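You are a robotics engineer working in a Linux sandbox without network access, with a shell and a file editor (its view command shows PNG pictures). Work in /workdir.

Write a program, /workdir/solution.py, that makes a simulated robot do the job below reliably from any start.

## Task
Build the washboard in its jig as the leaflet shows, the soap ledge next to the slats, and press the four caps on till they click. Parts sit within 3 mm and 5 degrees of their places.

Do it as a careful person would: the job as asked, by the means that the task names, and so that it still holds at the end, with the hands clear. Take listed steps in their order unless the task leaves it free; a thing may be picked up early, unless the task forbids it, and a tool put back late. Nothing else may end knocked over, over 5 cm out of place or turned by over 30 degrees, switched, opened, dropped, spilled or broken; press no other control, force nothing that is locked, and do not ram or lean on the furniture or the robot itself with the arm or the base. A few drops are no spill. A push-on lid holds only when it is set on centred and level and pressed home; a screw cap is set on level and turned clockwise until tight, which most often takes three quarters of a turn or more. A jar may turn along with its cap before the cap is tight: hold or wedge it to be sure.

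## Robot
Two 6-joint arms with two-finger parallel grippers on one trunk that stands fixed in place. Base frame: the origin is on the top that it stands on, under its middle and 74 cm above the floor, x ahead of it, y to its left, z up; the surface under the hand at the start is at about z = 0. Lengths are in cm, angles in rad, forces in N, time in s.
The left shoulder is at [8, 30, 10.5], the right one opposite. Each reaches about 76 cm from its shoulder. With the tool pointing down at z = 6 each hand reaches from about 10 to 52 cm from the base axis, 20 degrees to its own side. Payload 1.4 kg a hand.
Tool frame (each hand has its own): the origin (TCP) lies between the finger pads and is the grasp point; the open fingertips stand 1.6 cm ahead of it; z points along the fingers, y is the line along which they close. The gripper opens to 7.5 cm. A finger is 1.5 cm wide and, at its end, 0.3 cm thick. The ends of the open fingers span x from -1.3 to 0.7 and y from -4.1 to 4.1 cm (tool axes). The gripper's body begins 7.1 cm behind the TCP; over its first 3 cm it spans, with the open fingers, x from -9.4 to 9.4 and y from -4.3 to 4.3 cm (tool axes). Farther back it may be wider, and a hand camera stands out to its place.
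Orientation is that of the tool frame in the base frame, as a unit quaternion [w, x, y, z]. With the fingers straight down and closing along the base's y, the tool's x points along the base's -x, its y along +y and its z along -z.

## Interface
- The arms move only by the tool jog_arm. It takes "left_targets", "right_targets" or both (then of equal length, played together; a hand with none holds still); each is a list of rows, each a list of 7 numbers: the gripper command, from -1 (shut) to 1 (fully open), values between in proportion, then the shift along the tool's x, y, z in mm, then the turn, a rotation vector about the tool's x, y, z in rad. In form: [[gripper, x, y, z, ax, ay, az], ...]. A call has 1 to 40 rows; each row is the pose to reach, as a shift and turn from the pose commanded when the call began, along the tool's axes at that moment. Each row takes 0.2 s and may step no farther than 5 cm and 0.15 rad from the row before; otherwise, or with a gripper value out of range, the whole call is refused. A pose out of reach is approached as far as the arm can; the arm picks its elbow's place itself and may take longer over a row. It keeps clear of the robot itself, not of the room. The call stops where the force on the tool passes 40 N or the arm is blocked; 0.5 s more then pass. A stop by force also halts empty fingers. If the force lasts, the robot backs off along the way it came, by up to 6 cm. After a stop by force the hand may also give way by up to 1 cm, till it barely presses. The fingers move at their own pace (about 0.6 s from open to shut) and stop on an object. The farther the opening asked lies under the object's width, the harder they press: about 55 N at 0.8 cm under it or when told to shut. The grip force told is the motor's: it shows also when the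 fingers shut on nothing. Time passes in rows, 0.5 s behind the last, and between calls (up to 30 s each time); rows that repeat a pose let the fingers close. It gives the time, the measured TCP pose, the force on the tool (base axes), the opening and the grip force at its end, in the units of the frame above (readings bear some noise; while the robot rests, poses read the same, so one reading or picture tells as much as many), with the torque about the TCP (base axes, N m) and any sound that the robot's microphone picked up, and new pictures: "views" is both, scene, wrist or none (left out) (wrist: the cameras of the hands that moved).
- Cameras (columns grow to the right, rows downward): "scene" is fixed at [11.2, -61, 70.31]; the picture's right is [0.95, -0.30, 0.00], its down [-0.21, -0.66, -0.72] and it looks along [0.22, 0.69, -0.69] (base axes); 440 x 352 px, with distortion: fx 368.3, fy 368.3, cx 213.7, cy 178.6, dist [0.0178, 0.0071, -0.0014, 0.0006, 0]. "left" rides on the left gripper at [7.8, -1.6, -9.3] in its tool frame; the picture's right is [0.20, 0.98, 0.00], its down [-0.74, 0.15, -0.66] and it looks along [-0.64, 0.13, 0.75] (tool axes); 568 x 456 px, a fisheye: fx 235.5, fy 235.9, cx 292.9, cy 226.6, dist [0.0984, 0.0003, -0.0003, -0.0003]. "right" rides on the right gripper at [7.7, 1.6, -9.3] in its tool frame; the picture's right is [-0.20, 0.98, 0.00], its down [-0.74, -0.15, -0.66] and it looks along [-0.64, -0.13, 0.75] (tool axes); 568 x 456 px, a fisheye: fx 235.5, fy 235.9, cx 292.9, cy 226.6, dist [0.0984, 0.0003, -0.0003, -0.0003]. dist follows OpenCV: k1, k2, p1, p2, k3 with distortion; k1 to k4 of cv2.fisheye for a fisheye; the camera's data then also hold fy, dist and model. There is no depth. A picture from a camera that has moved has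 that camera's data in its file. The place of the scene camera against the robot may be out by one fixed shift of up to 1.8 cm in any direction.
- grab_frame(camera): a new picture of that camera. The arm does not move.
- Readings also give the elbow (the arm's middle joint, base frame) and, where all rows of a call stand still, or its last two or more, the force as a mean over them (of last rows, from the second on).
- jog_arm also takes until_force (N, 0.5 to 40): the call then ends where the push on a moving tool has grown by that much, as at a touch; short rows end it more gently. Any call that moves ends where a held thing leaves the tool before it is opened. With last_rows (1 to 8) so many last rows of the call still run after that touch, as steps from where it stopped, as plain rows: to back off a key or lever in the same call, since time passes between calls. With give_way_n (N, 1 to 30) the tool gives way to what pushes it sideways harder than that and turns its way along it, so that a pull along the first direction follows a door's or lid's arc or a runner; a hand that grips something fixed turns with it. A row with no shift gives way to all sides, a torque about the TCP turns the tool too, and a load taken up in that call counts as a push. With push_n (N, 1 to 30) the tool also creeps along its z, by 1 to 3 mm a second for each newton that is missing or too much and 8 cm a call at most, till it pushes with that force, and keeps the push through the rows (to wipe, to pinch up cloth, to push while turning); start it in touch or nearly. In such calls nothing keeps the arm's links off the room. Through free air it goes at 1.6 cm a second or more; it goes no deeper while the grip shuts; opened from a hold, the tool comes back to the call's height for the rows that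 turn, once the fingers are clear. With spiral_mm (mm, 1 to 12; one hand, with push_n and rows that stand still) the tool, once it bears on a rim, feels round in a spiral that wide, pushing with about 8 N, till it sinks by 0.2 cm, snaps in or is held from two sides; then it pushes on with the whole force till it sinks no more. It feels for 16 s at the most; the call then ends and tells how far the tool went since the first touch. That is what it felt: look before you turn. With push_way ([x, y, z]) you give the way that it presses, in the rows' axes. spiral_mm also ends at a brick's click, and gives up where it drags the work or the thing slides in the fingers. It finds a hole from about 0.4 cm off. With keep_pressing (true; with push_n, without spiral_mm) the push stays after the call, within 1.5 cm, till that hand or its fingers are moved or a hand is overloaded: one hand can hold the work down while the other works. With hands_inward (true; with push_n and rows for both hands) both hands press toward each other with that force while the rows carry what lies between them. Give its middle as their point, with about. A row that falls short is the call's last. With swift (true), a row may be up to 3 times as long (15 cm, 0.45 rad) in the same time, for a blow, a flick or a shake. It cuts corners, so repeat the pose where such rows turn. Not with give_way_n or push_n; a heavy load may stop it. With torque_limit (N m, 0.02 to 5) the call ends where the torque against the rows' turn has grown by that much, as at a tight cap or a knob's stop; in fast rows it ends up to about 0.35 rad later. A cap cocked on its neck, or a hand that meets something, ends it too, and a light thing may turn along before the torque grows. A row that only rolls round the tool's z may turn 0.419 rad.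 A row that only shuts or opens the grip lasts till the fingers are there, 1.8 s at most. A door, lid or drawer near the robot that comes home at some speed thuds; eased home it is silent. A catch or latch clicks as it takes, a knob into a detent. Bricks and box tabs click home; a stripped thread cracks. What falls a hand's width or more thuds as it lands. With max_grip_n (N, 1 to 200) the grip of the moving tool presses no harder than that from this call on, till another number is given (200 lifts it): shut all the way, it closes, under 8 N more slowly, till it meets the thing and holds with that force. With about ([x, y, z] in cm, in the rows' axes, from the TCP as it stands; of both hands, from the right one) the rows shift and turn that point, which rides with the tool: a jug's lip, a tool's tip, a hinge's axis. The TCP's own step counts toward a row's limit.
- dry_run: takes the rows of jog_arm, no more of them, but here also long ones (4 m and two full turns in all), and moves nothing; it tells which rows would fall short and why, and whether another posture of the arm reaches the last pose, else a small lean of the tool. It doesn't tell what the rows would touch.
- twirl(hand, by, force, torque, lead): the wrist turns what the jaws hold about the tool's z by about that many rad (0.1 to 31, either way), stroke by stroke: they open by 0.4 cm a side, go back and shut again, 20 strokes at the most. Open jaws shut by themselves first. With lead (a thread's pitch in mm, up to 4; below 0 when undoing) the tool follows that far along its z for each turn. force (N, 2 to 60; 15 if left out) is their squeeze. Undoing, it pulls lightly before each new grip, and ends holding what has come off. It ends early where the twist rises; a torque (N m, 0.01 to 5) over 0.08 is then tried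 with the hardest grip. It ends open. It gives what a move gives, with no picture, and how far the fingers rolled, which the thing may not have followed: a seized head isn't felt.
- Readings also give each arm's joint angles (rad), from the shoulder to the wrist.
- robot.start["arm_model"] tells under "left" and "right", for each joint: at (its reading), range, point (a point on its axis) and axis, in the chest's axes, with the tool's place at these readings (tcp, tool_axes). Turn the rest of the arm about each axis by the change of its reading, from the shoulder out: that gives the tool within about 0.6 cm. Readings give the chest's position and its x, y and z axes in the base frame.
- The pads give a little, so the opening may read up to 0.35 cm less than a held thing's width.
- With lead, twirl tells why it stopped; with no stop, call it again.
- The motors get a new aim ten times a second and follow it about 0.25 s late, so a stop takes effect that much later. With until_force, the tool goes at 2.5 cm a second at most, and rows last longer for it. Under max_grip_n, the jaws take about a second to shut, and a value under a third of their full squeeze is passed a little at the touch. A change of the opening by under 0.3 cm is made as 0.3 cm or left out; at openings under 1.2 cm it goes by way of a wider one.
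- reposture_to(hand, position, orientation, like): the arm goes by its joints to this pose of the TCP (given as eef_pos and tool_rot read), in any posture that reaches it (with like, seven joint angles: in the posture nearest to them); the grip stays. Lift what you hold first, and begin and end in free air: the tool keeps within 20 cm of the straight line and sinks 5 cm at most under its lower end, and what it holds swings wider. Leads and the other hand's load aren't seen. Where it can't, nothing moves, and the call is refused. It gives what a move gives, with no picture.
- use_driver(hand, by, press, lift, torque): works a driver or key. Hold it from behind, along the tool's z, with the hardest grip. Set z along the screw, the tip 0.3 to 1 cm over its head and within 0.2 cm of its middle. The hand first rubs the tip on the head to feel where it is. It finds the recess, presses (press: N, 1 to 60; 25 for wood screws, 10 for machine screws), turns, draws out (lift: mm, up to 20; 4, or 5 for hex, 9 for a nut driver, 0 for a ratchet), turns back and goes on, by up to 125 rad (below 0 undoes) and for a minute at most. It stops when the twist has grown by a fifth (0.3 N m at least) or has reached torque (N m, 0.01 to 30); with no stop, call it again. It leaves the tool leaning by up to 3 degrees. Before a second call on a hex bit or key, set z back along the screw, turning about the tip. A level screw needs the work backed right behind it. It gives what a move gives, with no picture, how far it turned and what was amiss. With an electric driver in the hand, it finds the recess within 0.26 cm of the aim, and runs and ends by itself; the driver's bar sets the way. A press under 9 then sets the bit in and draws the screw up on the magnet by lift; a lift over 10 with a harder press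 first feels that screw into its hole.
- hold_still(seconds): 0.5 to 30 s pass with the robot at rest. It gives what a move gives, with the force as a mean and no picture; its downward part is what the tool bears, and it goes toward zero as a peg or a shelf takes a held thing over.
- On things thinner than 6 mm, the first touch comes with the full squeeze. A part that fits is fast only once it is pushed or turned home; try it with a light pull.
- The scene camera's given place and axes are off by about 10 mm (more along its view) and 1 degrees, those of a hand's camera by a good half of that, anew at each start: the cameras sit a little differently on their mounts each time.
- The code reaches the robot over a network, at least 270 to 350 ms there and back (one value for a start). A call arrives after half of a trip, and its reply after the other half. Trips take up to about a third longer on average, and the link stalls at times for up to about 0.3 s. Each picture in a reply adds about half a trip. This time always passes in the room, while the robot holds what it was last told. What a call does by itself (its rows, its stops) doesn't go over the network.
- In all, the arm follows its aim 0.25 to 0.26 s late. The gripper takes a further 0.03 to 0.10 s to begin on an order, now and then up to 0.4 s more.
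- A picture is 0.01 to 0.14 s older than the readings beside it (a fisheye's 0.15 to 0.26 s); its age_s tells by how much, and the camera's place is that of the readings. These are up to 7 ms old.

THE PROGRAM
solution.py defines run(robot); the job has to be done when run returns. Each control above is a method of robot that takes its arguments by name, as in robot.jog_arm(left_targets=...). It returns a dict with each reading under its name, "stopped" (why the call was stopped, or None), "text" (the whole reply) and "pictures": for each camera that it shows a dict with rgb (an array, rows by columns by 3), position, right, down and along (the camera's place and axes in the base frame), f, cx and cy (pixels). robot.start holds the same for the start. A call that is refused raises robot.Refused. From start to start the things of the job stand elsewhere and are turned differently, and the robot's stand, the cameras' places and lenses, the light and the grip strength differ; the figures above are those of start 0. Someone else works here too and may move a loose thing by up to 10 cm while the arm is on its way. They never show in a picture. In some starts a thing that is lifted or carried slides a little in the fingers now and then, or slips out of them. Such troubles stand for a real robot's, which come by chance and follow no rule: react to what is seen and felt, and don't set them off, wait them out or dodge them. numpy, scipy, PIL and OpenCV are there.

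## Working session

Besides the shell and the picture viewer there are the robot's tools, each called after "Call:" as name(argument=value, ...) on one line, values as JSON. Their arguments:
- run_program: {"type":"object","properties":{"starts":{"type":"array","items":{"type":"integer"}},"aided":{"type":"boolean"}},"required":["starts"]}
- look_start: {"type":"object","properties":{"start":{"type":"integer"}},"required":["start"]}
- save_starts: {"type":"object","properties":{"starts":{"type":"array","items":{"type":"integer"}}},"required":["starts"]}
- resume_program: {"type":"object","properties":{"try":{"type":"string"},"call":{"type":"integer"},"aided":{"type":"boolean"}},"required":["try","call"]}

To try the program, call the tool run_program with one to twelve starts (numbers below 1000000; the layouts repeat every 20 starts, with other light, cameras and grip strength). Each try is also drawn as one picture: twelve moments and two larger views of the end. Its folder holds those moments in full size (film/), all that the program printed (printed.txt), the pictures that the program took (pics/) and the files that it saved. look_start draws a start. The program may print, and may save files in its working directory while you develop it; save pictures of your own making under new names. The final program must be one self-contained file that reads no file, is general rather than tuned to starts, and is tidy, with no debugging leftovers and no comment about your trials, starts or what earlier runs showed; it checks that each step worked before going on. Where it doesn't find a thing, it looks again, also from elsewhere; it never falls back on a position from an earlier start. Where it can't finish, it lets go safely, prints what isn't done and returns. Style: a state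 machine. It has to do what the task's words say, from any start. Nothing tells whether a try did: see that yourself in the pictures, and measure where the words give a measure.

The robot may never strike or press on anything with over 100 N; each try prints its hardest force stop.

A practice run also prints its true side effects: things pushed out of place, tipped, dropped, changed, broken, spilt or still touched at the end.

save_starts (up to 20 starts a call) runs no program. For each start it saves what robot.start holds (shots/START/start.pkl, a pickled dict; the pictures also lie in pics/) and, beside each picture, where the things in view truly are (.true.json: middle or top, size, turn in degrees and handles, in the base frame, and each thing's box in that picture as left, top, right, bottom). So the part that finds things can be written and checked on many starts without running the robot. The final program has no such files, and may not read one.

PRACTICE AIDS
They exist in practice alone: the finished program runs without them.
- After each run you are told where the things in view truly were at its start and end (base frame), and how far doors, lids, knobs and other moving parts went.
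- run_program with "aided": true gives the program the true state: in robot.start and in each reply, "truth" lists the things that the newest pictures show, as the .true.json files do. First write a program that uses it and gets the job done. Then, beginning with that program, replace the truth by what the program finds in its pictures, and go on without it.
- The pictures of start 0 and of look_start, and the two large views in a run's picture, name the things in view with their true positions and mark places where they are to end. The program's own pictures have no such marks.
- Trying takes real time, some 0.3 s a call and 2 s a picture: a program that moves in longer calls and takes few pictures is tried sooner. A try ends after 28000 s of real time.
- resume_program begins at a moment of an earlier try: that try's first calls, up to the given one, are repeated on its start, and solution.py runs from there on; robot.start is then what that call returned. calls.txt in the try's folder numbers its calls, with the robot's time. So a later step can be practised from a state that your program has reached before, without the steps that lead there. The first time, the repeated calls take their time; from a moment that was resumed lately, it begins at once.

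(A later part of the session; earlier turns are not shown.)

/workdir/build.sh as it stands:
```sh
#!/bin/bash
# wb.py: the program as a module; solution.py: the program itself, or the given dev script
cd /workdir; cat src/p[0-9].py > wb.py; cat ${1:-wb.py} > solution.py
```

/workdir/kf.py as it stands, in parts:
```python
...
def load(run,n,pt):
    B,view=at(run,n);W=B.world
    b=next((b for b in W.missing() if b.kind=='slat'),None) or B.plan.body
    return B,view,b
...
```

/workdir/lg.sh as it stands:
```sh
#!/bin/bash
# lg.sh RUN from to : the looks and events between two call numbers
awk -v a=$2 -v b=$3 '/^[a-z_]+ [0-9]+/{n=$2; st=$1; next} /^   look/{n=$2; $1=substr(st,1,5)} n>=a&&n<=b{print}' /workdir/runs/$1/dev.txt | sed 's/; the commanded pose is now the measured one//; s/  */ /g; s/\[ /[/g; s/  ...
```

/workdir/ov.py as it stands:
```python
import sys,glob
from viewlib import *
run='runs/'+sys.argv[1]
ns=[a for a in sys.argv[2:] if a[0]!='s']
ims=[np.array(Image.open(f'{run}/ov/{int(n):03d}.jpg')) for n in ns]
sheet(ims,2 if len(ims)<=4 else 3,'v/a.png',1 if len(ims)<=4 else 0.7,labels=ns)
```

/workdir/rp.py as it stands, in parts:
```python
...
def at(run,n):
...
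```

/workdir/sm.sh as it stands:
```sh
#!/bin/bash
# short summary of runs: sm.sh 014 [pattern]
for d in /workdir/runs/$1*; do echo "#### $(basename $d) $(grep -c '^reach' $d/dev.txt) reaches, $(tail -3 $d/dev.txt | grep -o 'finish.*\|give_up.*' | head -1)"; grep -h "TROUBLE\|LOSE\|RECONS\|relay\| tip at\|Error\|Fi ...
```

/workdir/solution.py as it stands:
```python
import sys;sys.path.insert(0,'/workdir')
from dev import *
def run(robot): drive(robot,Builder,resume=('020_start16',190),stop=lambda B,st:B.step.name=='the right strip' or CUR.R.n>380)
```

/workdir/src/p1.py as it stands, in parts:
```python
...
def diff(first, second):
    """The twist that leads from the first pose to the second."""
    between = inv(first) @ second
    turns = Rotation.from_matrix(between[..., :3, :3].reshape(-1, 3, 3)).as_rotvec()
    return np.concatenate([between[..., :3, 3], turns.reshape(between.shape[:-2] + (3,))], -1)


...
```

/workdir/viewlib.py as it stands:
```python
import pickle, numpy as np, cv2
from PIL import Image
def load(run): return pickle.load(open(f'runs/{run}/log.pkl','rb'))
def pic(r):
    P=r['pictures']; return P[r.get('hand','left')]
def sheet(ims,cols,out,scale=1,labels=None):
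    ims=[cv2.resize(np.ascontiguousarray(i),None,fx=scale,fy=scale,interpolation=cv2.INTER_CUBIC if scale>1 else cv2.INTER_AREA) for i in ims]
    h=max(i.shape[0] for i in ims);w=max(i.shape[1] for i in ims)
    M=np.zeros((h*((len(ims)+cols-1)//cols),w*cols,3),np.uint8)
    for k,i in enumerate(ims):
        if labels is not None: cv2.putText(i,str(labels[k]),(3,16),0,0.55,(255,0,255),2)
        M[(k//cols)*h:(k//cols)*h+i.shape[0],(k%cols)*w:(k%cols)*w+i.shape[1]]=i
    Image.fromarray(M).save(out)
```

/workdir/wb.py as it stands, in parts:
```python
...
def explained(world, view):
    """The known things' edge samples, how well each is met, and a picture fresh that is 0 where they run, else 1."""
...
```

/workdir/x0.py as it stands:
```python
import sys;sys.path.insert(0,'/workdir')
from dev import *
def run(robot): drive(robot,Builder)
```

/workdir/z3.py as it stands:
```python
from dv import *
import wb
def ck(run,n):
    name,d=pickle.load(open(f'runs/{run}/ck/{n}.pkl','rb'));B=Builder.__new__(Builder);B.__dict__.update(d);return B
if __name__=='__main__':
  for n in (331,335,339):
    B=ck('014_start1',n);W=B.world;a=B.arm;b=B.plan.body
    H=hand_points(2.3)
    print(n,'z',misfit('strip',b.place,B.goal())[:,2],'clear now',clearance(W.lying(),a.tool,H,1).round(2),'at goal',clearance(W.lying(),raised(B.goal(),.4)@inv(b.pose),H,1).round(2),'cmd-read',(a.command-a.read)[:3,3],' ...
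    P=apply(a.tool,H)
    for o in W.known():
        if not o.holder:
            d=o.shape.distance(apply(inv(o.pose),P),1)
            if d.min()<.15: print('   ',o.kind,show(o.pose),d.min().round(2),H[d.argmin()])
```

Call:
resume_program(try="020_start16", call=190)

```text
start 16: the program ran to its end; ended at 856 s after 103 calls; force stops 0; side effects: none; picture: runs/027_start16/film.png
truly, at the start (base frame, cm): notched stile middle [31.9, 27.2, 3.3], turned -92.0 degrees; cover strip middle [32.1, 32.4, 2.1], turned -92.0 degrees; notched stile middle [28.7, 16.7, 3.3], turned 85.0 degrees; cover strip middle [31.7, 22.0, 2.1], turned -92.0 degrees; ribbed slat middle [21.2, -25.0, 2.4], turned -90.0 degrees; ribbed slat middle [25.6, -25.0, 2.4], turned -90.0 degrees; ribbed slat middle [30.0, -25.0, 2.4], turned -90.0 degrees; ribbed slat middle [34.4, -25.0, 2.4], turned -90.0 degrees; ribbed slat middle [38.8, -25.0, 2.4], turned -90.0 degrees; name board middle [45.1, -25.0, 2.4], turned -90.0 degrees; stud cap middle [22.8, -37.8, 1.6], turned 90.0 degrees; stud cap middle [27.8, -37.8, 1.6], turned 90.0 degrees; stud cap middle [32.8, -37.8, 1.6], turned 90.0 degrees; stud cap middle [36.5, -37.6, 1.6], turned -18.0 degrees; slat board middle [33.8, -28.0, 0.8], turned -90.0 degrees; stile board middle [31.8, 24.6, 0.8], turned -92.0 degrees
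truly, at the end (base frame, cm): notched stile middle [33.4, -9.4, 3.5], turned -90.0 degrees; cover strip middle [32.1, 32.4, 2.1], turned -92.0 degrees; notched stile middle [33.5, 5.3, 3.5], turned -90.0 degrees; cover strip middle [31.7, 22.0, 2.1], turned -92.0 degrees; ribbed slat middle [25.7, -2.0, 3.4], turned -90.0 degrees; ribbed slat middle [31.8, -1.9, 3.4], turned -90.0 degrees; ribbed slat middle [34.8, -1.9, 3.4], turned -90.0 degrees; ribbed slat middle [37.8, -2.0, 3.4], turned -90.0 degrees; ribbed slat middle [28.8, -2.0, 3.4], turned 90.0 degrees; name board middle [42.2, -1.9, 3.4], turned -90.0 degrees; stud cap middle [22.8, -37.8, 1.6], turned 90.0 degrees; stud cap middle [27.8, -37.8, 1.6], turned 90.0 degrees; stud cap middle [32.8, -37.8, 1.6], turned 90.0 degrees; stud cap middle [36.5, -37.6, 1.6], turned -18.0 degrees; washboard jig middle [33.5, -2.0, 1.3], turned -90.0 degrees; stile board middle [31.8, 24.6, 0.8], turned -92.0 degrees
```

```bash
cd /workdir && W=120 ./lg.sh 027_start16 190 400 | grep -v "^reach\|^align" | head -50
```

```text
 LOSE slat [32.9 -6.8 6.3 -.3 .2 -91.1] n155 s.77
find 196 r
 found slat [32.4 -10.8 4. -116.2 -.1 86.3] n224 s.71
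== slat 3 left tip at [32.4 -10.8 4. -116.2 -.1 86.3] cost 1.0 grip [8.1 -1.8 .4 -90. -0. -172.] t 560.0
exami 201 l slat n282 s.71 off [-1.15 -8.63 8.19 -8.88 -6.52 -85.7] j265 s.82
carry 211 l slat n64 s.54 off [9.26 -10.69 -6.59 -59.97 77.66 -11.73] G [-.05 -.15 -0. .03 -.09 .21] j206 s.78
carry 214 l slat n71 s.64 off [.21 -.98 .75 -.8 -.29 -.43] G [-.05 -.15 -0. .03 -.09 .21] j165 s.57
lower 220 l slat n75 s.65 off [.01 .07 -.12 -.09 -.09 .01] G [-.05 -.15 -0. .03 -.09 .21] j121 s.44
 LOSE slat [37. -25. 1.8 -46.1 -.1 161.4] n75 s.65
check 224 l
 found slat [37.1 -25. 1.5 39.7 -.1 -19.2] n160 s.74
== slat 3 right seat at [25.2 -25.8 1.6 -.5 -.1 -91.1] cost .9 grip [1.6 0. 2.7 0. -8. 180.] t 648.6
exami 227 r slat n155 s.67 off [.24 -.1 4.17 -.25 -.67 -.74] j115 s.77
 RECONSIDER slat [25.2 -25.6 1.7 -1. 2.5 -90.7] n181 s.71
carry 234 r slat n153 s.72 off [23.02 -6.61 .54 -1.92 1.17 .06] G [-.08 -.01 -.03 -.16 -.52 -.15] j133 s.70
carry 236 r slat n126 s.69 off [.17 -.13 2.02 -.33 -.45 .24] G [-.08 -.01 -.03 -.16 -.52 -.15] j582 s.64
lower 241 r slat n131 s.71 off [-.08 -0. .09 .37 .19 .02] G [-.06 -.01 -.11 -.16 -1.52 .04] j571 s.64
check 245 r slat n131 s.72 off [-.07 -.01 .03 -.17 -.18 .07] j541 s.64
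== slat 4 right seat at [37.1 -24.9 1.6 40.4 -0. -19.2] cost 1.2 grip [-1.4 0. 2.6 -0. 0. 0.] t 717.0
exami 248 r slat n139 s.83 off [-.09 -.05 4.26 -.78 .4 .59] j130 s.76
carry 257 r slat n158 s.75 off [21.9 8.57 .34 34.27 25.18 68.] G [-.04 -0. -.09 -0. -.1 -.11] j142 s.79
carry 260 r slat n129 s.71 off [.1 .06 2.07 .18 .12 .29] G [-.04 -0. -.09 -0. -.1 -.11] j407 s.80
lower 267 r slat n110 s.69 off [0. .01 -.01 -.09 .07 .14] G [-.04 -0. -.09 -0. -.1 -.11] j441 s.80
check 271 r slat n75 s.68 off [-.01 -.02 -.02 -.54 -.14 .21] j354 s.79
== slat 5 right seat at [20.7 -25.7 1.6 -.3 0. -91.2] cost 1.5 grip [1.4 -0. 2.6 -0. -0. 180.] t 793.5
exami 273 r slat n117 s.80 off [.01 -.04 4.25 .09 -.44 .37] j146 s.77
carry 280 r slat n160 s.69 off [22.95 -4.74 .53 -.71 -.3 -.25] G [-.1 -0. -.02 -0. -.07 .31] j80 s.77
carry 282 r slat n130 s.69 off [.03 -.1 2.07 .12 -.19 .29] G [-.1 -0. -.02 -0. -.07 .31] j397 s.77
lower 289 r slat n109 s.67 off [-.01 -.05 -.04 .11 .17 .32] G [-.1 -0. -.02 -0. -.07 .31] j423 s.75
check 293 r slat n92 s.67 off [.01 -.06 -0. -.15 .05 .05] j346 s.77
== the right strip left seat at [32.2 21.2 1.6 1.2 .1 -3.] cost 2.1 grip [-1.6 0. 2. -0. -24. 0.] t 855.2
```

```bash
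cd /workdir && ./build.sh x0.py
```

```text
(no output)
```

Call:
run_program(starts=[37,12,11,3,5,6])

```text
start 37: the program ran to its end; ended at 1140 s after 387 calls; force stops 0; side effects: none; picture: runs/028_start37/film.png
truly, at the start (base frame, cm): notched stile middle [37.7, 31.9, 3.3], turned -99.0 degrees; cover strip middle [38.5, 37.0, 2.1], turned -99.0 degrees; notched stile middle [36.2, 21.6, 3.3], turned -99.0 degrees; cover strip middle [36.9, 26.7, 2.1], turned -99.0 degrees; ribbed slat middle [26.2, -20.0, 2.4], turned -90.0 degrees; ribbed slat middle [30.6, -20.0, 2.4], turned -90.0 degrees; ribbed slat middle [35.0, -20.0, 2.4], turned -90.0 degrees; ribbed slat middle [39.4, -20.0, 2.4], turned -90.0 degrees; ribbed slat middle [43.8, -20.0, 2.4], turned -90.0 degrees; name board middle [50.1, -20.0, 2.4], turned -90.0 degrees; stud cap middle [27.8, -32.8, 1.6], turned 90.0 degrees; stud cap middle [32.8, -32.8, 1.6], turned 90.0 degrees; stud cap middle [38.8, -31.8, 1.6], turned -148.0 degrees; stud cap middle [43.4, -37.7, 0.8], turned -93.0 degrees; stile board middle [37.3, 29.3, 0.8], turned -99.0 degrees; slat board middle [38.8, -23.0, 0.8], turned -90.0 degrees
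truly, at the end (base frame, cm): notched stile middle [38.5, -4.3, 3.5], turned -90.0 degrees; cover strip middle [39.7, -4.4, 3.9], turned -90.0 degrees; notched stile middle [38.5, 10.3, 3.5], turned -90.0 degrees; cover strip middle [39.7, 10.4, 3.9], turned -90.0 degrees; ribbed slat middle [30.8, 3.0, 3.4], turned -90.0 degrees; ribbed slat middle [33.8, 3.0, 3.4], turned -90.0 degrees; ribbed slat middle [39.8, 2.9, 3.4], turned -90.0 degrees; ribbed slat middle [42.8, 3.0, 3.4], turned -90.0 degrees; ribbed slat middle [36.8, 3.1, 3.4], turned -90.0 degrees; name board middle [47.2, 3.0, 3.4], turned -90.0 degrees; stud cap middle [51.3, 10.3, 5.1], turned 89.0 degrees; stud cap middle [51.3, -4.3, 5.1], turned 89.0 degrees; stud cap middle [28.1, -4.3, 5.1], turned 41.0 degrees; stile board middle [37.3, 29.3, 0.8], turned -99.0 degrees; slat board middle [38.8, -23.0, 0.8], turned -90.0 degrees; teal t-shirt middle [32.2, -59.9, 3.5], its own corners (two of the hem, then the upper outer ends) [[34.7, -65.9, 0.1], [29.9, -60.8, 0.1], [33.3, -49.3, 0.1], [36.1, -57.5, 0.1]], the middle of its top edge [34.3, -58.3, 7.7], 17% lying open

start 12: the program ran to its end; ended at 1131 s after 387 calls; force stops 0; side effects: none; picture: runs/028_start12/film.png
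truly, at the start (base frame, cm): notched stile middle [29.2, 31.3, 3.3], turned -87.0 degrees; cover strip middle [37.0, 36.2, 2.1], turned -86.0 degrees; notched stile middle [38.0, 20.7, 3.3], turned -86.0 degrees; cover strip middle [37.7, 25.8, 2.1], turned -86.0 degrees; ribbed slat middle [26.2, -20.0, 2.4], turned -90.0 degrees; ribbed slat middle [30.6, -20.0, 2.4], turned -90.0 degrees; ribbed slat middle [35.0, -20.0, 2.4], turned -90.0 degrees; ribbed slat middle [39.4, -20.0, 2.4], turned -90.0 degrees; ribbed slat middle [43.8, -20.0, 2.4], turned -90.0 degrees; name board middle [50.1, -20.0, 2.4], turned -90.0 degrees; stud cap middle [27.8, -32.8, 1.6], turned 90.0 degrees; stud cap middle [32.8, -32.8, 1.6], turned 90.0 degrees; stud cap middle [37.8, -32.8, 1.6], turned 90.0 degrees; stud cap middle [42.8, -32.8, 1.6], turned 90.0 degrees; stile board middle [37.5, 28.4, 0.8], turned -86.0 degrees; slat board middle [38.8, -23.0, 0.8], turned -90.0 degrees
truly, at the end (base frame, cm): notched stile middle [38.5, 10.3, 3.5], turned -90.0 degrees; cover strip middle [39.8, 10.3, 3.9], turned -90.0 degrees; notched stile middle [38.5, -4.3, 3.5], turned -90.0 degrees; cover strip middle [39.6, -4.3, 3.9], turned -90.0 degrees; ribbed slat middle [42.8, 3.0, 3.4], turned -90.0 degrees; ribbed slat middle [33.8, 3.0, 3.4], turned -90.0 degrees; ribbed slat middle [39.8, 3.0, 3.4], turned -90.0 degrees; ribbed slat middle [36.8, 3.0, 3.4], turned -90.0 degrees; ribbed slat middle [30.8, 3.0, 3.4], turned -90.0 degrees; name board middle [47.3, 3.0, 3.4], turned -90.0 degrees; stud cap middle [51.3, 10.3, 5.1], turned 89.0 degrees; stud cap middle [28.1, -4.3, 5.1], turned 95.0 degrees; stud cap middle [28.1, 10.3, 5.1], turned 89.0 degrees; stud cap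 middle [51.3, -4.3, 5.1], turned 91.0 degrees; stile board middle [37.5, 28.4, 0.8], turned -86.0 degrees; slat board middle [38.8, -23.0, 0.8], turned -90.0 degrees

start 11: the program ran to its end; ended at 1183 s after 401 calls; force stops 0; side effects: none; picture: runs/028_start11/film.png
truly, at the start (base frame, cm): notched stile middle [37.7, 34.3, 3.3], turned -89.0 degrees; cover strip middle [37.6, 39.5, 2.1], turned -89.0 degrees; notched stile middle [38.0, 23.9, 3.3], turned -89.0 degrees; cover strip middle [37.9, 29.1, 2.1], turned -89.0 degrees; ribbed slat middle [25.6, -14.5, 2.4], turned -92.0 degrees; ribbed slat middle [30.0, -14.6, 2.4], turned -92.0 degrees; ribbed slat middle [34.4, -14.8, 2.4], turned -92.0 degrees; ribbed slat middle [38.8, -14.9, 2.4], turned -92.0 degrees; ribbed slat middle [43.2, -15.0, 2.4], turned -92.0 degrees; name board middle [49.5, -15.2, 2.4], turned -92.0 degrees; stud cap middle [26.9, -27.4, 1.6], turned 88.0 degrees; stud cap middle [31.9, -27.5, 1.6], turned 88.0 degrees; stud cap middle [36.9, -27.6, 1.6], turned 88.0 degrees; stud cap middle [46.1, -26.3, 1.6], turned -102.0 degrees; stile board middle [37.8, 31.7, 0.8], turned -89.0 degrees; slat board middle [38.1, -17.9, 0.8], turned -92.0 degrees
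truly, at the end (base frame, cm): notched stile middle [38.5, 15.3, 3.5], turned -90.0 degrees; cover strip middle [39.8, 0.6, 3.9], turned -90.0 degrees; notched stile middle [38.5, 0.7, 3.5], turned -90.0 degrees; cover strip middle [39.7, 15.3, 3.9], turned -90.0 degrees; ribbed slat middle [42.8, 8.1, 3.4], turned -90.0 degrees; ribbed slat middle [39.8, 8.1, 3.4], turned -90.0 degrees; ribbed slat middle [36.8, 8.1, 3.4], turned -90.0 degrees; ribbed slat middle [33.8, 8.1, 3.4], turned -90.0 degrees; ribbed slat middle [30.8, 8.1, 3.4], turned -90.0 degrees; name board middle [47.2, 8.0, 3.4], turned -90.0 degrees; stud cap middle [51.3, 15.3, 5.1], turned 89.0 degrees; stud cap middle [28.1, 0.7, 5.1], turned 89.0 degrees; stud cap middle [51.3, 0.7, 5.1], turned 74.0 degrees; stud cap middle [28.1, 15.3, 5.1], turned -101.0 degrees; stile board middle [37.8, 31.7, 0.8], turned -89.0 degrees; teal t-shirt middle [32.2, -54.9, 3.5], its own corners (two of the hem, then the upper outer ends) [[34.7, -60.9, 0.1], [29.9, -55.8, 0.1], [33.3, -44.3, 0.1], [36.1, -52.5, 0.1]], the middle of its top edge [34.3, -53.3, 7.7], 17% lying open

start 3: the program ran to its end; ended at 1159 s after 390 calls; force stops 0; side effects: none; picture: runs/028_start3/film.png
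truly, at the start (base frame, cm): notched stile middle [35.5, 28.6, 3.3], turned -88.0 degrees; cover strip middle [35.4, 33.8, 2.1], turned -88.0 degrees; notched stile middle [35.9, 18.2, 3.3], turned -88.0 degrees; cover strip middle [35.7, 23.4, 2.1], turned -88.0 degrees; ribbed slat middle [25.8, -24.8, 2.4], turned -91.0 degrees; ribbed slat middle [30.2, -24.8, 2.4], turned -91.0 degrees; ribbed slat middle [34.6, -24.9, 2.4], turned -91.0 degrees; ribbed slat middle [39.0, -25.0, 2.4], turned -91.0 degrees; ribbed slat middle [43.4, -25.0, 2.4], turned -91.0 degrees; name board middle [49.7, -25.1, 2.4], turned -91.0 degrees; stud cap middle [28.4, -36.3, 1.6], turned -147.0 degrees; stud cap middle [32.2, -37.7, 1.6], turned 89.0 degrees; stud cap middle [37.2, -37.7, 1.6], turned 89.0 degrees; stud cap middle [44.4, -38.9, 1.6], turned 22.0 degrees; slat board middle [38.4, -28.0, 0.8], turned -91.0 degrees; stile board middle [35.6, 26.0, 0.8], turned -88.0 degrees
truly, at the end (base frame, cm): notched stile middle [38.5, 5.4, 3.5], turned -90.0 degrees; cover strip middle [39.7, 5.4, 3.9], turned -90.0 degrees; notched stile middle [38.5, -9.3, 3.5], turned -90.0 degrees; cover strip middle [39.7, -9.4, 3.9], turned -90.0 degrees; ribbed slat middle [30.8, -1.9, 3.4], turned -90.0 degrees; ribbed slat middle [39.8, -2.0, 3.4], turned -90.0 degrees; ribbed slat middle [42.8, -1.9, 3.4], turned -90.0 degrees; ribbed slat middle [36.8, -1.9, 3.4], turned -90.0 degrees; ribbed slat middle [33.8, -1.9, 3.4], turned -90.0 degrees; name board middle [47.2, -1.9, 3.4], turned -90.0 degrees; stud cap middle [51.3, 5.3, 5.1], turned -147.0 degrees; stud cap middle [28.1, -9.3, 5.1], turned 90.0 degrees; stud cap middle [28.1, 5.4, 5.1], turned 90.0 degrees;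 stud cap middle [51.3, -9.3, 5.1], turned 23.0 degrees; stile board middle [35.6, 26.0, 0.8], turned -88.0 degrees; slat board middle [38.3, -28.0, 0.8], turned -91.0 degrees

start 5: the program ran to its end; ended at 1181 s after 401 calls; force stops 0; side effects: none; picture: runs/028_start5/film.png
truly, at the start (base frame, cm): notched stile middle [36.3, 21.2, 3.3], turned -79.0 degrees; cover strip middle [35.3, 26.3, 2.1], turned -79.0 degrees; notched stile middle [38.2, 11.0, 3.3], turned -79.0 degrees; cover strip middle [37.2, 16.1, 2.1], turned -79.0 degrees; ribbed slat middle [25.8, -29.1, 2.4], turned -92.0 degrees; ribbed slat middle [30.2, -29.3, 2.4], turned -92.0 degrees; ribbed slat middle [34.6, -29.4, 2.4], turned -92.0 degrees; ribbed slat middle [39.0, -29.5, 2.4], turned -92.0 degrees; ribbed slat middle [43.4, -29.6, 2.4], turned -92.0 degrees; name board middle [49.7, -29.8, 2.4], turned -92.0 degrees; stud cap middle [27.1, -42.0, 1.6], turned 88.0 degrees; stud cap middle [32.8, -40.7, 1.6], turned 51.0 degrees; stud cap middle [37.1, -42.2, 1.6], turned 88.0 degrees; stud cap middle [46.8, -42.6, 1.6], turned -101.0 degrees; slat board middle [38.3, -32.5, 0.8], turned -92.0 degrees; stile board middle [36.7, 18.7, 0.8], turned -79.0 degrees
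truly, at the end (base frame, cm): notched stile middle [38.5, 0.3, 3.5], turned -90.0 degrees; cover strip middle [41.8, 5.4, 0.5], turned -89.0 degrees; notched stile middle [38.5, -14.3, 3.5], turned -90.0 degrees; cover strip middle [39.7, -14.4, 3.9], turned -90.0 degrees; ribbed slat middle [30.8, -7.1, 3.4], turned -90.0 degrees; ribbed slat middle [33.8, -7.0, 3.4], turned -90.0 degrees; ribbed slat middle [42.8, -7.0, 3.4], turned -90.0 degrees; ribbed slat middle [39.8, -7.0, 3.4], turned -90.0 degrees; ribbed slat middle [36.8, -7.0, 3.4], turned -90.0 degrees; name board middle [47.3, -7.0, 3.4], turned -90.0 degrees; stud cap middle [28.1, -14.3, 5.1], turned 86.0 degrees; stud cap middle [51.3, -14.3, 5.1], turned 50.0 degrees; stud cap middle [28.1, 0.3, 5.1], turned 88.0 degrees; stud cap middle [51.3, 0.3, 5.1], turned -104.0 degrees; slat board middle [38.3, -32.5, 0.8], turned -92.0 degrees; stile board middle [36.7, 18.7, 0.8], turned -79.0 degrees

start 6: the program ran to its end; ended at 1089 s after 372 calls; force stops 0; side effects: none; picture: runs/028_start6/film.png
truly, at the start (base frame, cm): notched stile middle [30.4, 26.0, 3.3], turned -86.0 degrees; cover strip middle [30.0, 31.2, 2.1], turned -86.0 degrees; notched stile middle [31.1, 15.7, 3.3], turned -86.0 degrees; cover strip middle [30.8, 20.9, 2.1], turned -86.0 degrees; ribbed slat middle [21.2, -25.0, 2.4], turned -90.0 degrees; ribbed slat middle [25.6, -25.0, 2.4], turned -90.0 degrees; ribbed slat middle [30.0, -25.0, 2.4], turned -90.0 degrees; ribbed slat middle [34.4, -25.0, 2.4], turned -90.0 degrees; ribbed slat middle [38.8, -25.0, 2.4], turned -90.0 degrees; name board middle [45.1, -25.0, 2.4], turned -90.0 degrees; stud cap middle [21.1, -36.6,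 1.6], turned -89.0 degrees; stud cap middle [27.8, -37.8, 1.6], turned 90.0 degrees; stud cap middle [32.8, -37.8, 1.6], turned 90.0 degrees; stud cap middle [40.9, -37.2, 1.6], turned -115.0 degrees; slat board middle [33.8, -28.0, 0.8], turned -90.0 degrees; stile board middle [30.6, 23.4, 0.8], turned -86.0 degrees
truly, at the end (base frame, cm): notched stile middle [33.5, 5.3, 3.5], turned -90.0 degrees; cover strip middle [34.8, -9.2, 3.9], turned -90.0 degrees; notched stile middle [33.5, -9.3, 3.5], turned -90.0 degrees; cover strip middle [34.8, 5.4, 3.9], turned -90.0 degrees; ribbed slat middle [25.8, -2.0, 3.4], turned -90.0 degrees; ribbed slat middle [28.8, -2.0, 3.4], turned -90.0 degrees; ribbed slat middle [31.9, -2.0, 3.4], turned -90.0 degrees; ribbed slat middle [37.9, -2.0, 3.4], turned -90.0 degrees; ribbed slat middle [34.9, -2.0, 3.4], turned -90.0 degrees; name board middle [42.3, -2.0, 3.4], turned -90.0 degrees; stud cap middle [23.1, -9.3, 5.1], turned -91.0 degrees; stud cap middle [46.3, -9.3, 5.1], turned 90.0 degrees; stud cap middle [23.1, 5.3, 5.1], turned 89.0 degrees; stud cap middle [46.3, 5.4, 5.1], turned -116.0 degrees; slat board middle [33.8, -28.0, 0.8], turned -90.0 degrees; stile board middle [30.6, 23.4, 0.8], turned -86.0 degrees
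```

```bash
cd /workdir && ./sm.sh 028 14
```

```text
#### 028_start11 15 reaches, finish 400 cpu 134
1 == the far left cap right relay at [ 27. -27.7 1.6 -0.1 -0.1 -1. ] cost 0.9 grip [ 0.1 0. 1.2 -0. -0. 0. ] t 784.8
1 TROUBLE The washboard is built.
#### 028_start12 15 reaches, finish 386 cpu 137
1 RECONSIDER slat [ 35.2 -19.8 1.6 -0.3 0.1 -89.6] n166 s0.74
1 == the far left cap right relay at [ 28.1 -32.7 1.5 -0.1 -0. 0.3] cost 0.9 grip [ 0.1 -0.1 1.2 -0. -0. -30. ] t 731.8
1 == the near right cap right tip at [ 33. -32.5 1.5 -44. 89.9 137.2] cost 1.4 grip [ -1.3 -0. 0.4 -0. 69.9 -179.9] t 1049.7
1 RECONSIDER cap [ 33.1 -32.6 1.5 0. -0. 146.1] n27 s0.86
1 TROUBLE The washboard is built.
#### 028_start3 15 reaches, finish 389 cpu 129
1 RECONSIDER stile [36.3 18. 1.7 -0.4 -0.1 1.9] n360 s0.69
1 RECONSIDER slat [ 44. -25.2 1.5 -0.4 0.2 -90.7] n150 s0.73
1 == the far left cap right relay at [ 29. -36.6 1.4 -0.1 0.2 0.1] cost 0.9 grip [0.1 0. 1.2 0. 0. 0. ] t 746.1
1 TROUBLE The washboard is built.
#### 028_start37 16 reaches, finish 386 cpu 129
1 == the far left cap right relay at [ 27. -32.9 1.5 -0. -0. 1.1] cost 0.9 grip [ 0.1 -0.1 1.2 -0. 0. -30. ] t 689.3
1 == the near right cap right tip at [ 42.7 -37.8 0.7 -180. -0.2 2.5] cost 3.6 grip [ -0.8 0.2 -1. 180. 44.8 -12.5] t 986.8
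1 LOSE cap [ 45.2 -37.9 2.2 98.9 77. 9.3] n16 s0.67
1 TROUBLE The washboard is built.
#### 028_start5 16 reaches, finish 400 cpu 140
1 TROUBLE the left stile, align: the part does not get over its seat
1 RECONSIDER name board [ 48.9 -30.6 1.6 2.2 0.2 -91.5] n326 s0.74
1 == the left strip left relay at [34.8 25.7 1.5 -0.1 0.1 10.3] cost 0.7 grip [-3.9 0. 1.8 -0. 0. 0. ] t 722.1
1 LOSE strip [34.8 25.7 1.5 -0.1 0.1 10.4] n228 s0.80
1 TROUBLE the left strip, grip: the fingers missed the part
1 TROUBLE The washboard is built.
#### 028_start6 15 reaches, finish 371 cpu 122
1 == the right strip left relay at [30.3 31. 1.6 -0.3 0.1 3.4] cost 0.9 grip [-3.9 0. 1.8 0. -0. 0. ] t 600.0
1 RECONSIDER strip [31.1 20.7 1.3 0.9 -1.4 2.9] n144 s0.80
1 TROUBLE The washboard is built.
```

```bash
cd /workdir && grep -n "^==\|TROUBLE\|LOSE\|found" runs/028_start5/dev.txt | sed -n '16,40p' | cut -c1-130 | sed 's/  */ /g'; W=130 ./lg.sh 028_start5 240 310
```

```text
38: found slat [ 24.9 -29.9 1.6 -0. 0.1 -91.8] n149 s0.80
39: found cap [ 31.9 -41.6 1.5 0. 0. -0.3] n25 s0.87
42:== the right stile right seat at [37.5 10.2 1.7 -0.3 0. 10.5] cost 0.9 grip [-6.3 -0. 1.9 0. -8. -0. ] t 73.3
61:== the left stile left seat at [35.6 20.5 1.7 0.2 0. 10.3] cost 0.8 grip [-6.3 -0. 1.9 -0. -8. 0. ] t 138.2
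74: TROUBLE the left stile, align: the part does not get over its seat
89:== the left stile right seat at [34.4 8.7 1.6 0.2 -0.4 15.5] cost 0.8 grip [-6.3 0. 1.9 -0. -8. 0. ] t 212.7
112:== the name board right seat at [ 48.8 -30.7 1.6 0.2 -0.1 -91.9] cost 1.5 grip [ 1.8 -2. 2.7 -0. -16. 180. ] t 27
134:== slat 1 right seat at [ 33.8 -30.2 1.6 0.2 -0.1 -92. ] cost 0.7 grip [ 1.6 0. 2.7 -0. -8. 180. ] t 342.4
155:== slat 2 right seat at [ 38.2 -30.3 1.6 0.7 0.1 -91.8] cost 0.7 grip [ 1.6 0. 2.7 -0. -8. 180. ] t 409.8
175:== slat 3 right seat at [ 42.6 -30.4 1.6 0.3 0.1 -91.7] cost 0.7 grip [ 1.6 0. 2.7 -0. -8. 180. ] t 472.5
195:== slat 4 right seat at [ 29.4 -30. 1.6 0.1 0.1 -92.1] cost 0.7 grip [ 1.6 0. 2.7 0. -8. 180. ] t 534.8
214:== slat 5 right seat at [ 24.9 -29.9 1.6 0.2 0.1 -91.8] cost 0.9 grip [ 1.6 0. 2.7 0. -8. 180. ] t 591.3
234:== the right strip right seat at [36.7 15.3 1.5 0.2 0. 10.2] cost 1.2 grip [ -4.6 0. 2. 0. -24. 0. ] t 652.8
254:== the left strip left relay at [34.8 25.7 1.5 -0.1 0.1 10.3] cost 0.7 grip [-3.9 0. 1.8 -0. 0. 0. ] t 722.1
261: LOSE strip [34.8 25.7 1.5 -0.1 0.1 10.4] n228 s0.80
262: TROUBLE the left strip, grip: the fingers missed the part
268: found strip [34.8 25.7 1.6 -0.9 0.4 10.5] n129 s0.85
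271:== the left strip left seat at [34.8 25.7 1.6 -0.9 0.4 10.5] cost 2.2 grip [ -4.6 0. 2. 0. -24. -0. ] t 755.5
299:== the far left cap right seat at [ 45.9 -43.5 1.5 0. 0. -43.1] cost 1.4 grip [ -0.1 -0.5 1.3 -0. -24. 75. ] t 
321:== the near left cap right seat at [ 36.2 -43. 1.5 -0.1 0.3 -0. ] cost 0.5 grip [-0.1 -0. 1.3 0. -8. 15. ] t 966.0
342:== the far right cap right seat at [ 32. -41.5 1.5 -0.3 0.2 0.4] cost 0.9 grip [ -0.3 -0.1 1.3 0. -16. 15. ] t
363:== the near right cap right seat at [ 26.2 -42.7 1.5 -0.1 0. 62.1] cost 0.6 grip [ -0. -0.1 1.2 0. -0. -90. ] 
386: TROUBLE The washboard is built.
carry 240 r strip n148 s.70 off [-.17 -.1 3.25 .12 .35 -.33] G [-0. -.03 -.2 -.14 .14 -.35] j47 s.78
align 242 r strip n145 s.72 off [.08 -.02 2.28 .18 -.15 -.11] G [-0. -.03 -.2 -.14 .14 -.35] j52 s.82
lower 246 r strip n144 s.78 off [-.05 -.04 .44 -.08 .73 -.04] G [-.03 -.01 -.21 -.25 .76 -.14] j127 s.77
check 250 r strip n174 s.65 off [-.01 -.09 .05 -.02 .16 -.19] j110 s.79
== the left strip left relay at [34.8 25.7 1.5 -.1 .1 10.3] cost .7 grip [-3.9 0. 1.8 -0. 0. 0.] t 722.1
exami 253 l strip n227 s.76 off [.07 .01 4.36 -.61 .02 .32] j123 s.75
reach 255 l strip n225 s.82 off [.16 .2 2.12 -.21 .27 -.07] j99 s.76
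reach 257 l strip n228 s.80 off [-0. .09 .03 -.09 .03 -0.] j83 s.75
 LOSE strip [34.8 25.7 1.5 -.1 .1 10.4] n228 s.80
 TROUBLE the left strip, grip: the fingers missed the part
find 262 l
 found strip [34.8 25.7 1.6 -.9 .4 10.5] n129 s.85
== the left strip left seat at [34.8 25.7 1.6 -.9 .4 10.5] cost 2.2 grip [-4.6 0. 2. 0. -24. -0.] t 755.5
exami 264 l strip n200 s.75 off [1.89 -.08 3.73 -1.16 -.76 1.4] j81 s.77
reach 266 l strip n233 s.75 off [.87 .09 1.83 -.05 .3 -.27] j67 s.77
reach 268 l strip n230 s.75 off [-.04 -0. -.04 .22 -.05 .08] j55 s.74
carry 271 l strip n198 s.46 off [-4.76 26.1 -.6 .74 .72 10.88] G [.02 -0. .06 -0. -.05 -0.] j59 s.76
carry 273 l strip n178 s.45 off [-1.73 .15 2.99 .27 -1.51 -.47] G [-1.71 -.07 .09 -.19 -1.58 -.5] j30 s.75
align 275 l strip n156 s.50 off [.03 .03 2.09 .09 .02 -.06] G [-1.71 -.07 .09 -.19 -1.58 -.5] j81 s.71
lower 279 l strip n157 s.48 off [.2 -.28 1.35 -.78 -1.01 -.49] G [-1.71 -.07 .09 -.19 -1.58 -.5] j83 s.77
align 281 l strip n159 s.51 off [-.06 -.01 2.01 .19 -.05 -.07] G [-1.71 -.07 .09 -.19 -1.58 -.5] j83 s.72
lower 285 l strip n145 s.46 off [-.34 -.32 .95 -1.17 -6.42 -.69] G [-2.35 -.13 -.33 -.32 -6.84 -.93] j85 s.76
align 287 l strip n165 s.51 off [.3 .02 2.1 .15 -2.7 -.19] G [-1.98 -.17 -.25 -.35 -9.59 -1.22] j103 s.70
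align 289 l strip n169 s.49 off [.01 .07 1.93 .22 .06 .03] G [-1.98 -.17 -.25 -.35 -9.59 -1.22] j105 s.69
lower 293 l strip n198 s.54 off [.21 -.06 .56 -.34 -.46 .1] G [-1.98 -.17 -.25 -.35 -9.59 -1.22] j110 s.68
check 297 l strip n145 s.45 off [.15 -.13 .14 -.1 .1 .01] j124 s.64
== the far left cap right seat at [45.9 -43.5 1.5 0. 0. -43.1] cost 1.4 grip [-.1 -.5 1.3 -0. -24. 75.] t 878.0
exami 301 r cap n25 s.88 off [4.69 1.45 8.84 -21.09 -6.16 -164.64] j43 s.77
reach 305 r cap n46 s.78 off [.95 -.17 1.81 .02 .21 -.64] j48 s.60
reach 307 r cap n49 s.65 off [.06 -.1 .05 .24 -.11 .36] j49 s.61
carry 310 r cap n32 s.54 off [25.21 -34.84 -2.31 -.18 .63 -0.] G [-.01 -.03 -.07 .11 -.03 -0.] j46 s.63
```

```bash
cd /workdir && python - <<'EOF'
import pickle,numpy as np
L=pickle.load(open('runs/028_start5/log.pkl','rb'))
for n in (256,258,259,260,267,269,270,272,278,284,292,294):
    name,kw,r=L[n];print(n,name,r.get('left_width'),r.get('left_gripper_force'),r.get('stopped'),r.get('t'))
EOF
python ov.py 028_start5 257 268 271 275 293 297
```

```text
256 jog_arm 3.8 0.2 None 743.4
258 jog_arm 0.0 45.2 None 746.0
259 jog_arm 0.6 0.0 None 747.7
260 jog_arm 0.6 0.0 None 750.4
267 jog_arm 3.8 0.0 None 772.4
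269 jog_arm 2.25 58.9 None 774.9
270 jog_arm 2.25 59.1 None 777.0
272 jog_arm 2.25 59.5 None 785.0
278 jog_arm 2.25 58.5 None 811.6
284 jog_arm 2.25 58.9 None 838.0
292 jog_arm 2.25 58.5 None 870.1
294 jog_arm 2.95 0.0 None 873.3
```

View /workdir/v/a.png

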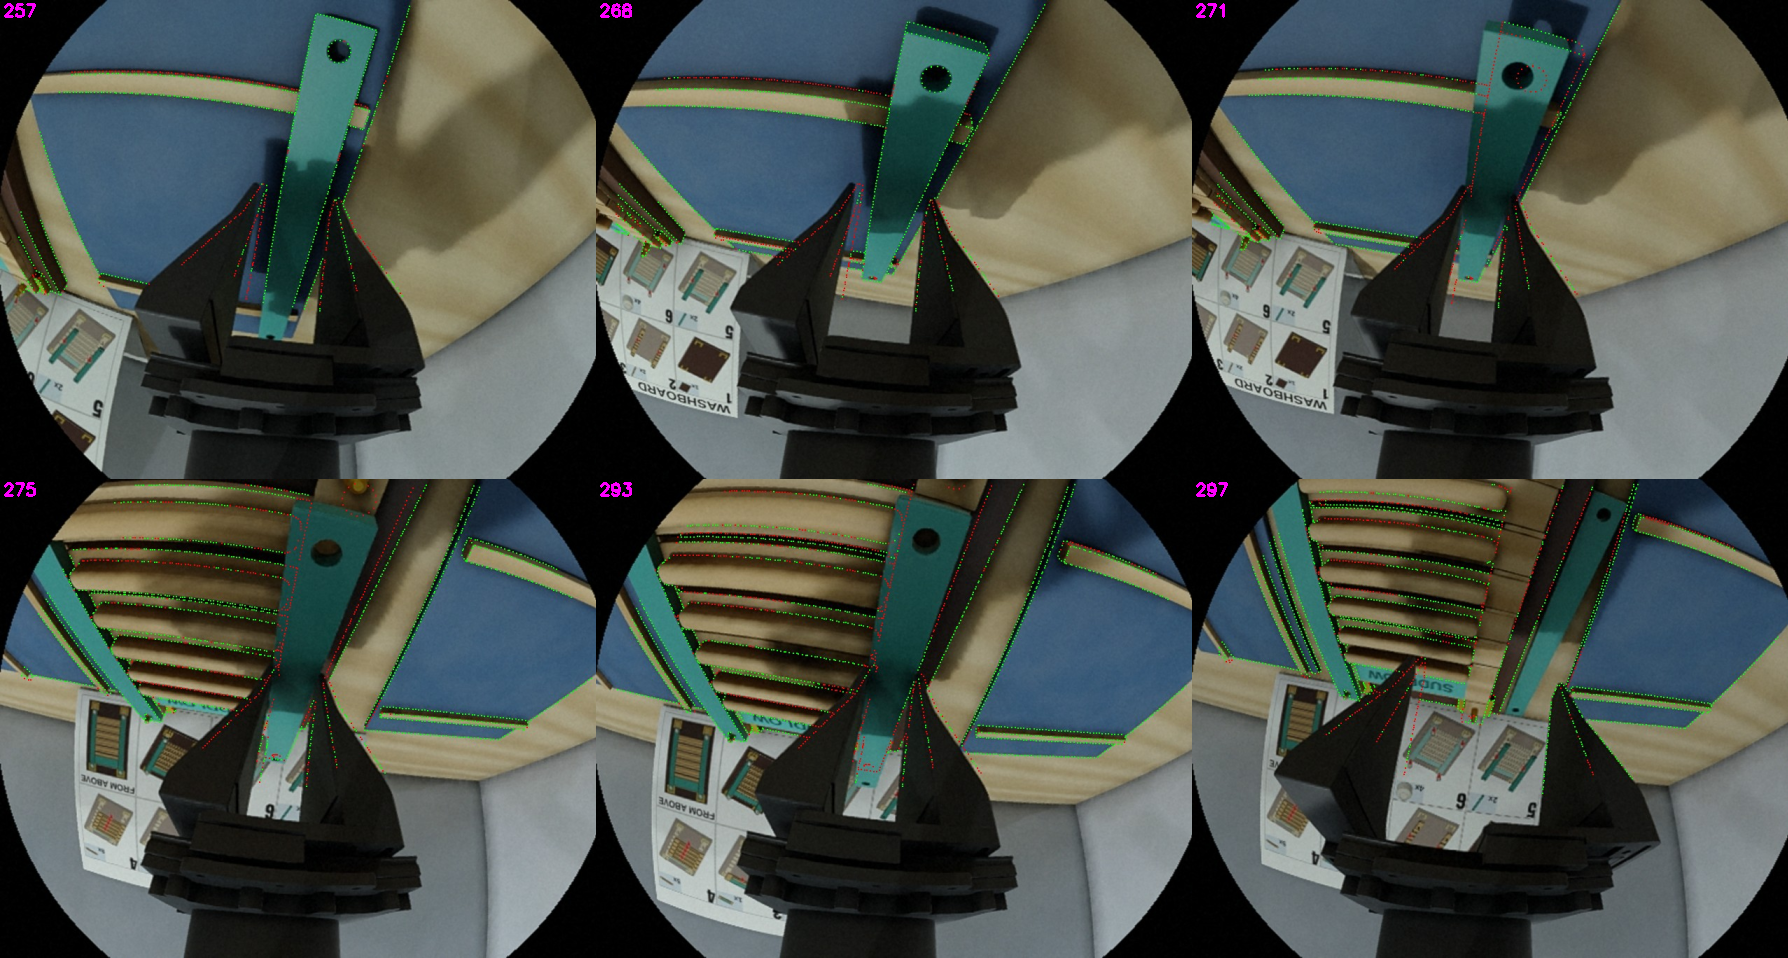

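```bash
cd /workdir && cat > fe.py <<'EOF'
"""finger support and eye estimate at each look"""
from rp import *
for run in sys.argv[1:]:
    L=pickle.load(open(f'runs/{run}/log.pkl','rb'));out={'left':[],'right':[]}
    for n,(name,kw,r) in enumerate(L):
        if name!='grab_frame' or len(out[kw['camera']])>=int(os.environ.get('N',6)): continue
        try: B,view=at(run,n)
        except ValueError: continue
        a=view.arm;e=explained(B.world,view);m=e.item<2
        out[a.name].append('%d w%.1f s%.2f %s'%(n,view.width,e.weight[m]@e.met[m]/e.weight[m].sum(),(diff(a.stated_eye,a.eye)*[1,1,1,57,57,57]).round(2)))
    for k,v in out.items(): print(run,k);print('   '+'\n   '.join(v))
EOF
python fe.py 028_start5; python ov.py 028_start5 2 3 4 5 6 7 2>&1 | tail -1; ls runs/028_start5/ov | head -4
```

```text
028_start5 left
   3 w7.5 s0.64 [ 0.53  1.07 -0.3  -0.29  0.07 -0.24]
   5 w7.5 s0.59 [ 0.51  1.06 -0.31 -0.4   0.13 -0.34]
   16 w7.5 s0.58 [ 0.5   1.05 -0.33 -0.49  0.16 -0.4 ]
   18 w7.5 s0.58 [ 0.49  1.05 -0.33 -0.53  0.2  -0.41]
   47 w7.5 s0.52 [ 0.49  1.04 -0.32 -0.56  0.22 -0.45]
   49 w3.8 s0.39 [ 0.49  1.04 -0.32 -0.56  0.22 -0.45]
028_start5 right
   10 w7.5 s0.85 [-0.13 -0.33 -0.15  0.03  0.04 -0.18]
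   12 w7.5 s0.85 [-0.14 -0.34 -0.15  0.04  0.07 -0.2 ]
   23 w7.5 s0.80 [-0.15 -0.34 -0.15  0.05  0.09 -0.22]
   26 w7.5 s0.82 [-0.16 -0.34 -0.14  0.05  0.12 -0.23]
   28 w3.8 s0.80 [-0.16 -0.34 -0.14  0.05  0.12 -0.23]
   30 w3.8 s0.77 [-0.16 -0.34 -0.14  0.05  0.12 -0.23]
FileNotFoundError: [Errno 2] No such file or directory: 'runs/028_start5/ov/002.jpg'
003.jpg
005.jpg
010.jpg
012.jpg
```

```bash
cd /workdir && python ov.py 028_start5 3 5; cat > fg.py <<'EOF'
"""finger fits from the stated mount at all first looks"""
from rp import *
for d in sorted(glob.glob('runs/02[08]_*')):
    run=d[5:];L=pickle.load(open(d+'/log.pkl','rb'));s=run
    for cam in('left','right'):
        n=next(n for n,(name,kw,r) in enumerate(L) if name=='grab_frame' and kw['camera']==cam)
        B,view=at(run,n);a=view.arm;e=explained(B.world,view);m=e.item<2
        s+='  s%.2f %s'%(e.weight[m]@e.met[m]/e.weight[m].sum(),(diff(a.stated_eye,a.eye)*[1,1,1,57,57,57]).round(2))
    print(s)
EOF
python fg.py
```

```text
020_start10  s0.85 [ 0.06 -0.15 -0.28  0.1   0.21  0.29]  s0.82 [-0.18 -0.08  0.59  0.26 -0.15  0.14]
020_start11  s0.86 [ 0.   -0.34 -0.77  0.03 -0.24  0.02]  s0.82 [ 0.43 -0.18  0.08  0.4   0.05  0.07]
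020_start12  s0.86 [ 0.48 -0.45 -0.64  0.14  0.06 -0.14]  s0.83 [-0.1   0.14  0.76  0.04  0.3   0.46]
020_start15  s0.86 [ 0.58  0.39 -1.   -0.01  0.1  -0.05]  s0.79 [ 0.12 -0.09  0.01  0.08  0.18  0.03]
020_start16  s0.85 [ 0.53 -0.    1.14 -0.17  0.14  0.2 ]  s0.80 [ 0.48 -0.89 -0.48 -0.1   0.01 -0.  ]
020_start3  s0.83 [ 0.12 -0.42 -0.83  0.08  0.26  0.21]  s0.85 [ 0.26 -0.2  -0.42  0.04  0.19  0.04]
020_start37  s0.85 [ 0.47 -0.27  0.37  0.02  0.35  0.23]  s0.84 [-0.91  0.14 -0.61  0.05  0.01  0.23]
020_start4  s0.83 [-0.3   0.46  0.18 -0.09  0.25  0.1 ]  s0.84 [-0.08 -0.41  0.24 -0.07 -0.13 -0.13]
028_start11  s0.86 [ 0.   -0.34 -0.77  0.03 -0.23  0.03]  s0.82 [ 0.42 -0.18  0.08  0.37  0.06  0.04]
028_start12  s0.86 [ 0.49 -0.45 -0.64  0.15  0.06 -0.14]  s0.83 [-0.11  0.14  0.76  0.01  0.32  0.44]
028_start3  s0.83 [ 0.12 -0.42 -0.82  0.12  0.27  0.21]  s0.83 [ 0.26 -0.2  -0.43  0.05  0.22  0.07]
028_start37  s0.85 [ 0.47 -0.27  0.37  0.02  0.35  0.22]  s0.84 [-0.92  0.14 -0.6   0.08  0.04  0.22]
028_start5  s0.64 [ 0.53  1.07 -0.3  -0.29  0.07 -0.24]  s0.85 [-0.13 -0.33 -0.15  0.03  0.04 -0.18]
028_start6  s0.85 [-0.71  0.69  0.45  0.1   0.1   0.31]  s0.84 [ 0.21 -0.13 -0.24 -0.03 -0.02  0.01]
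```

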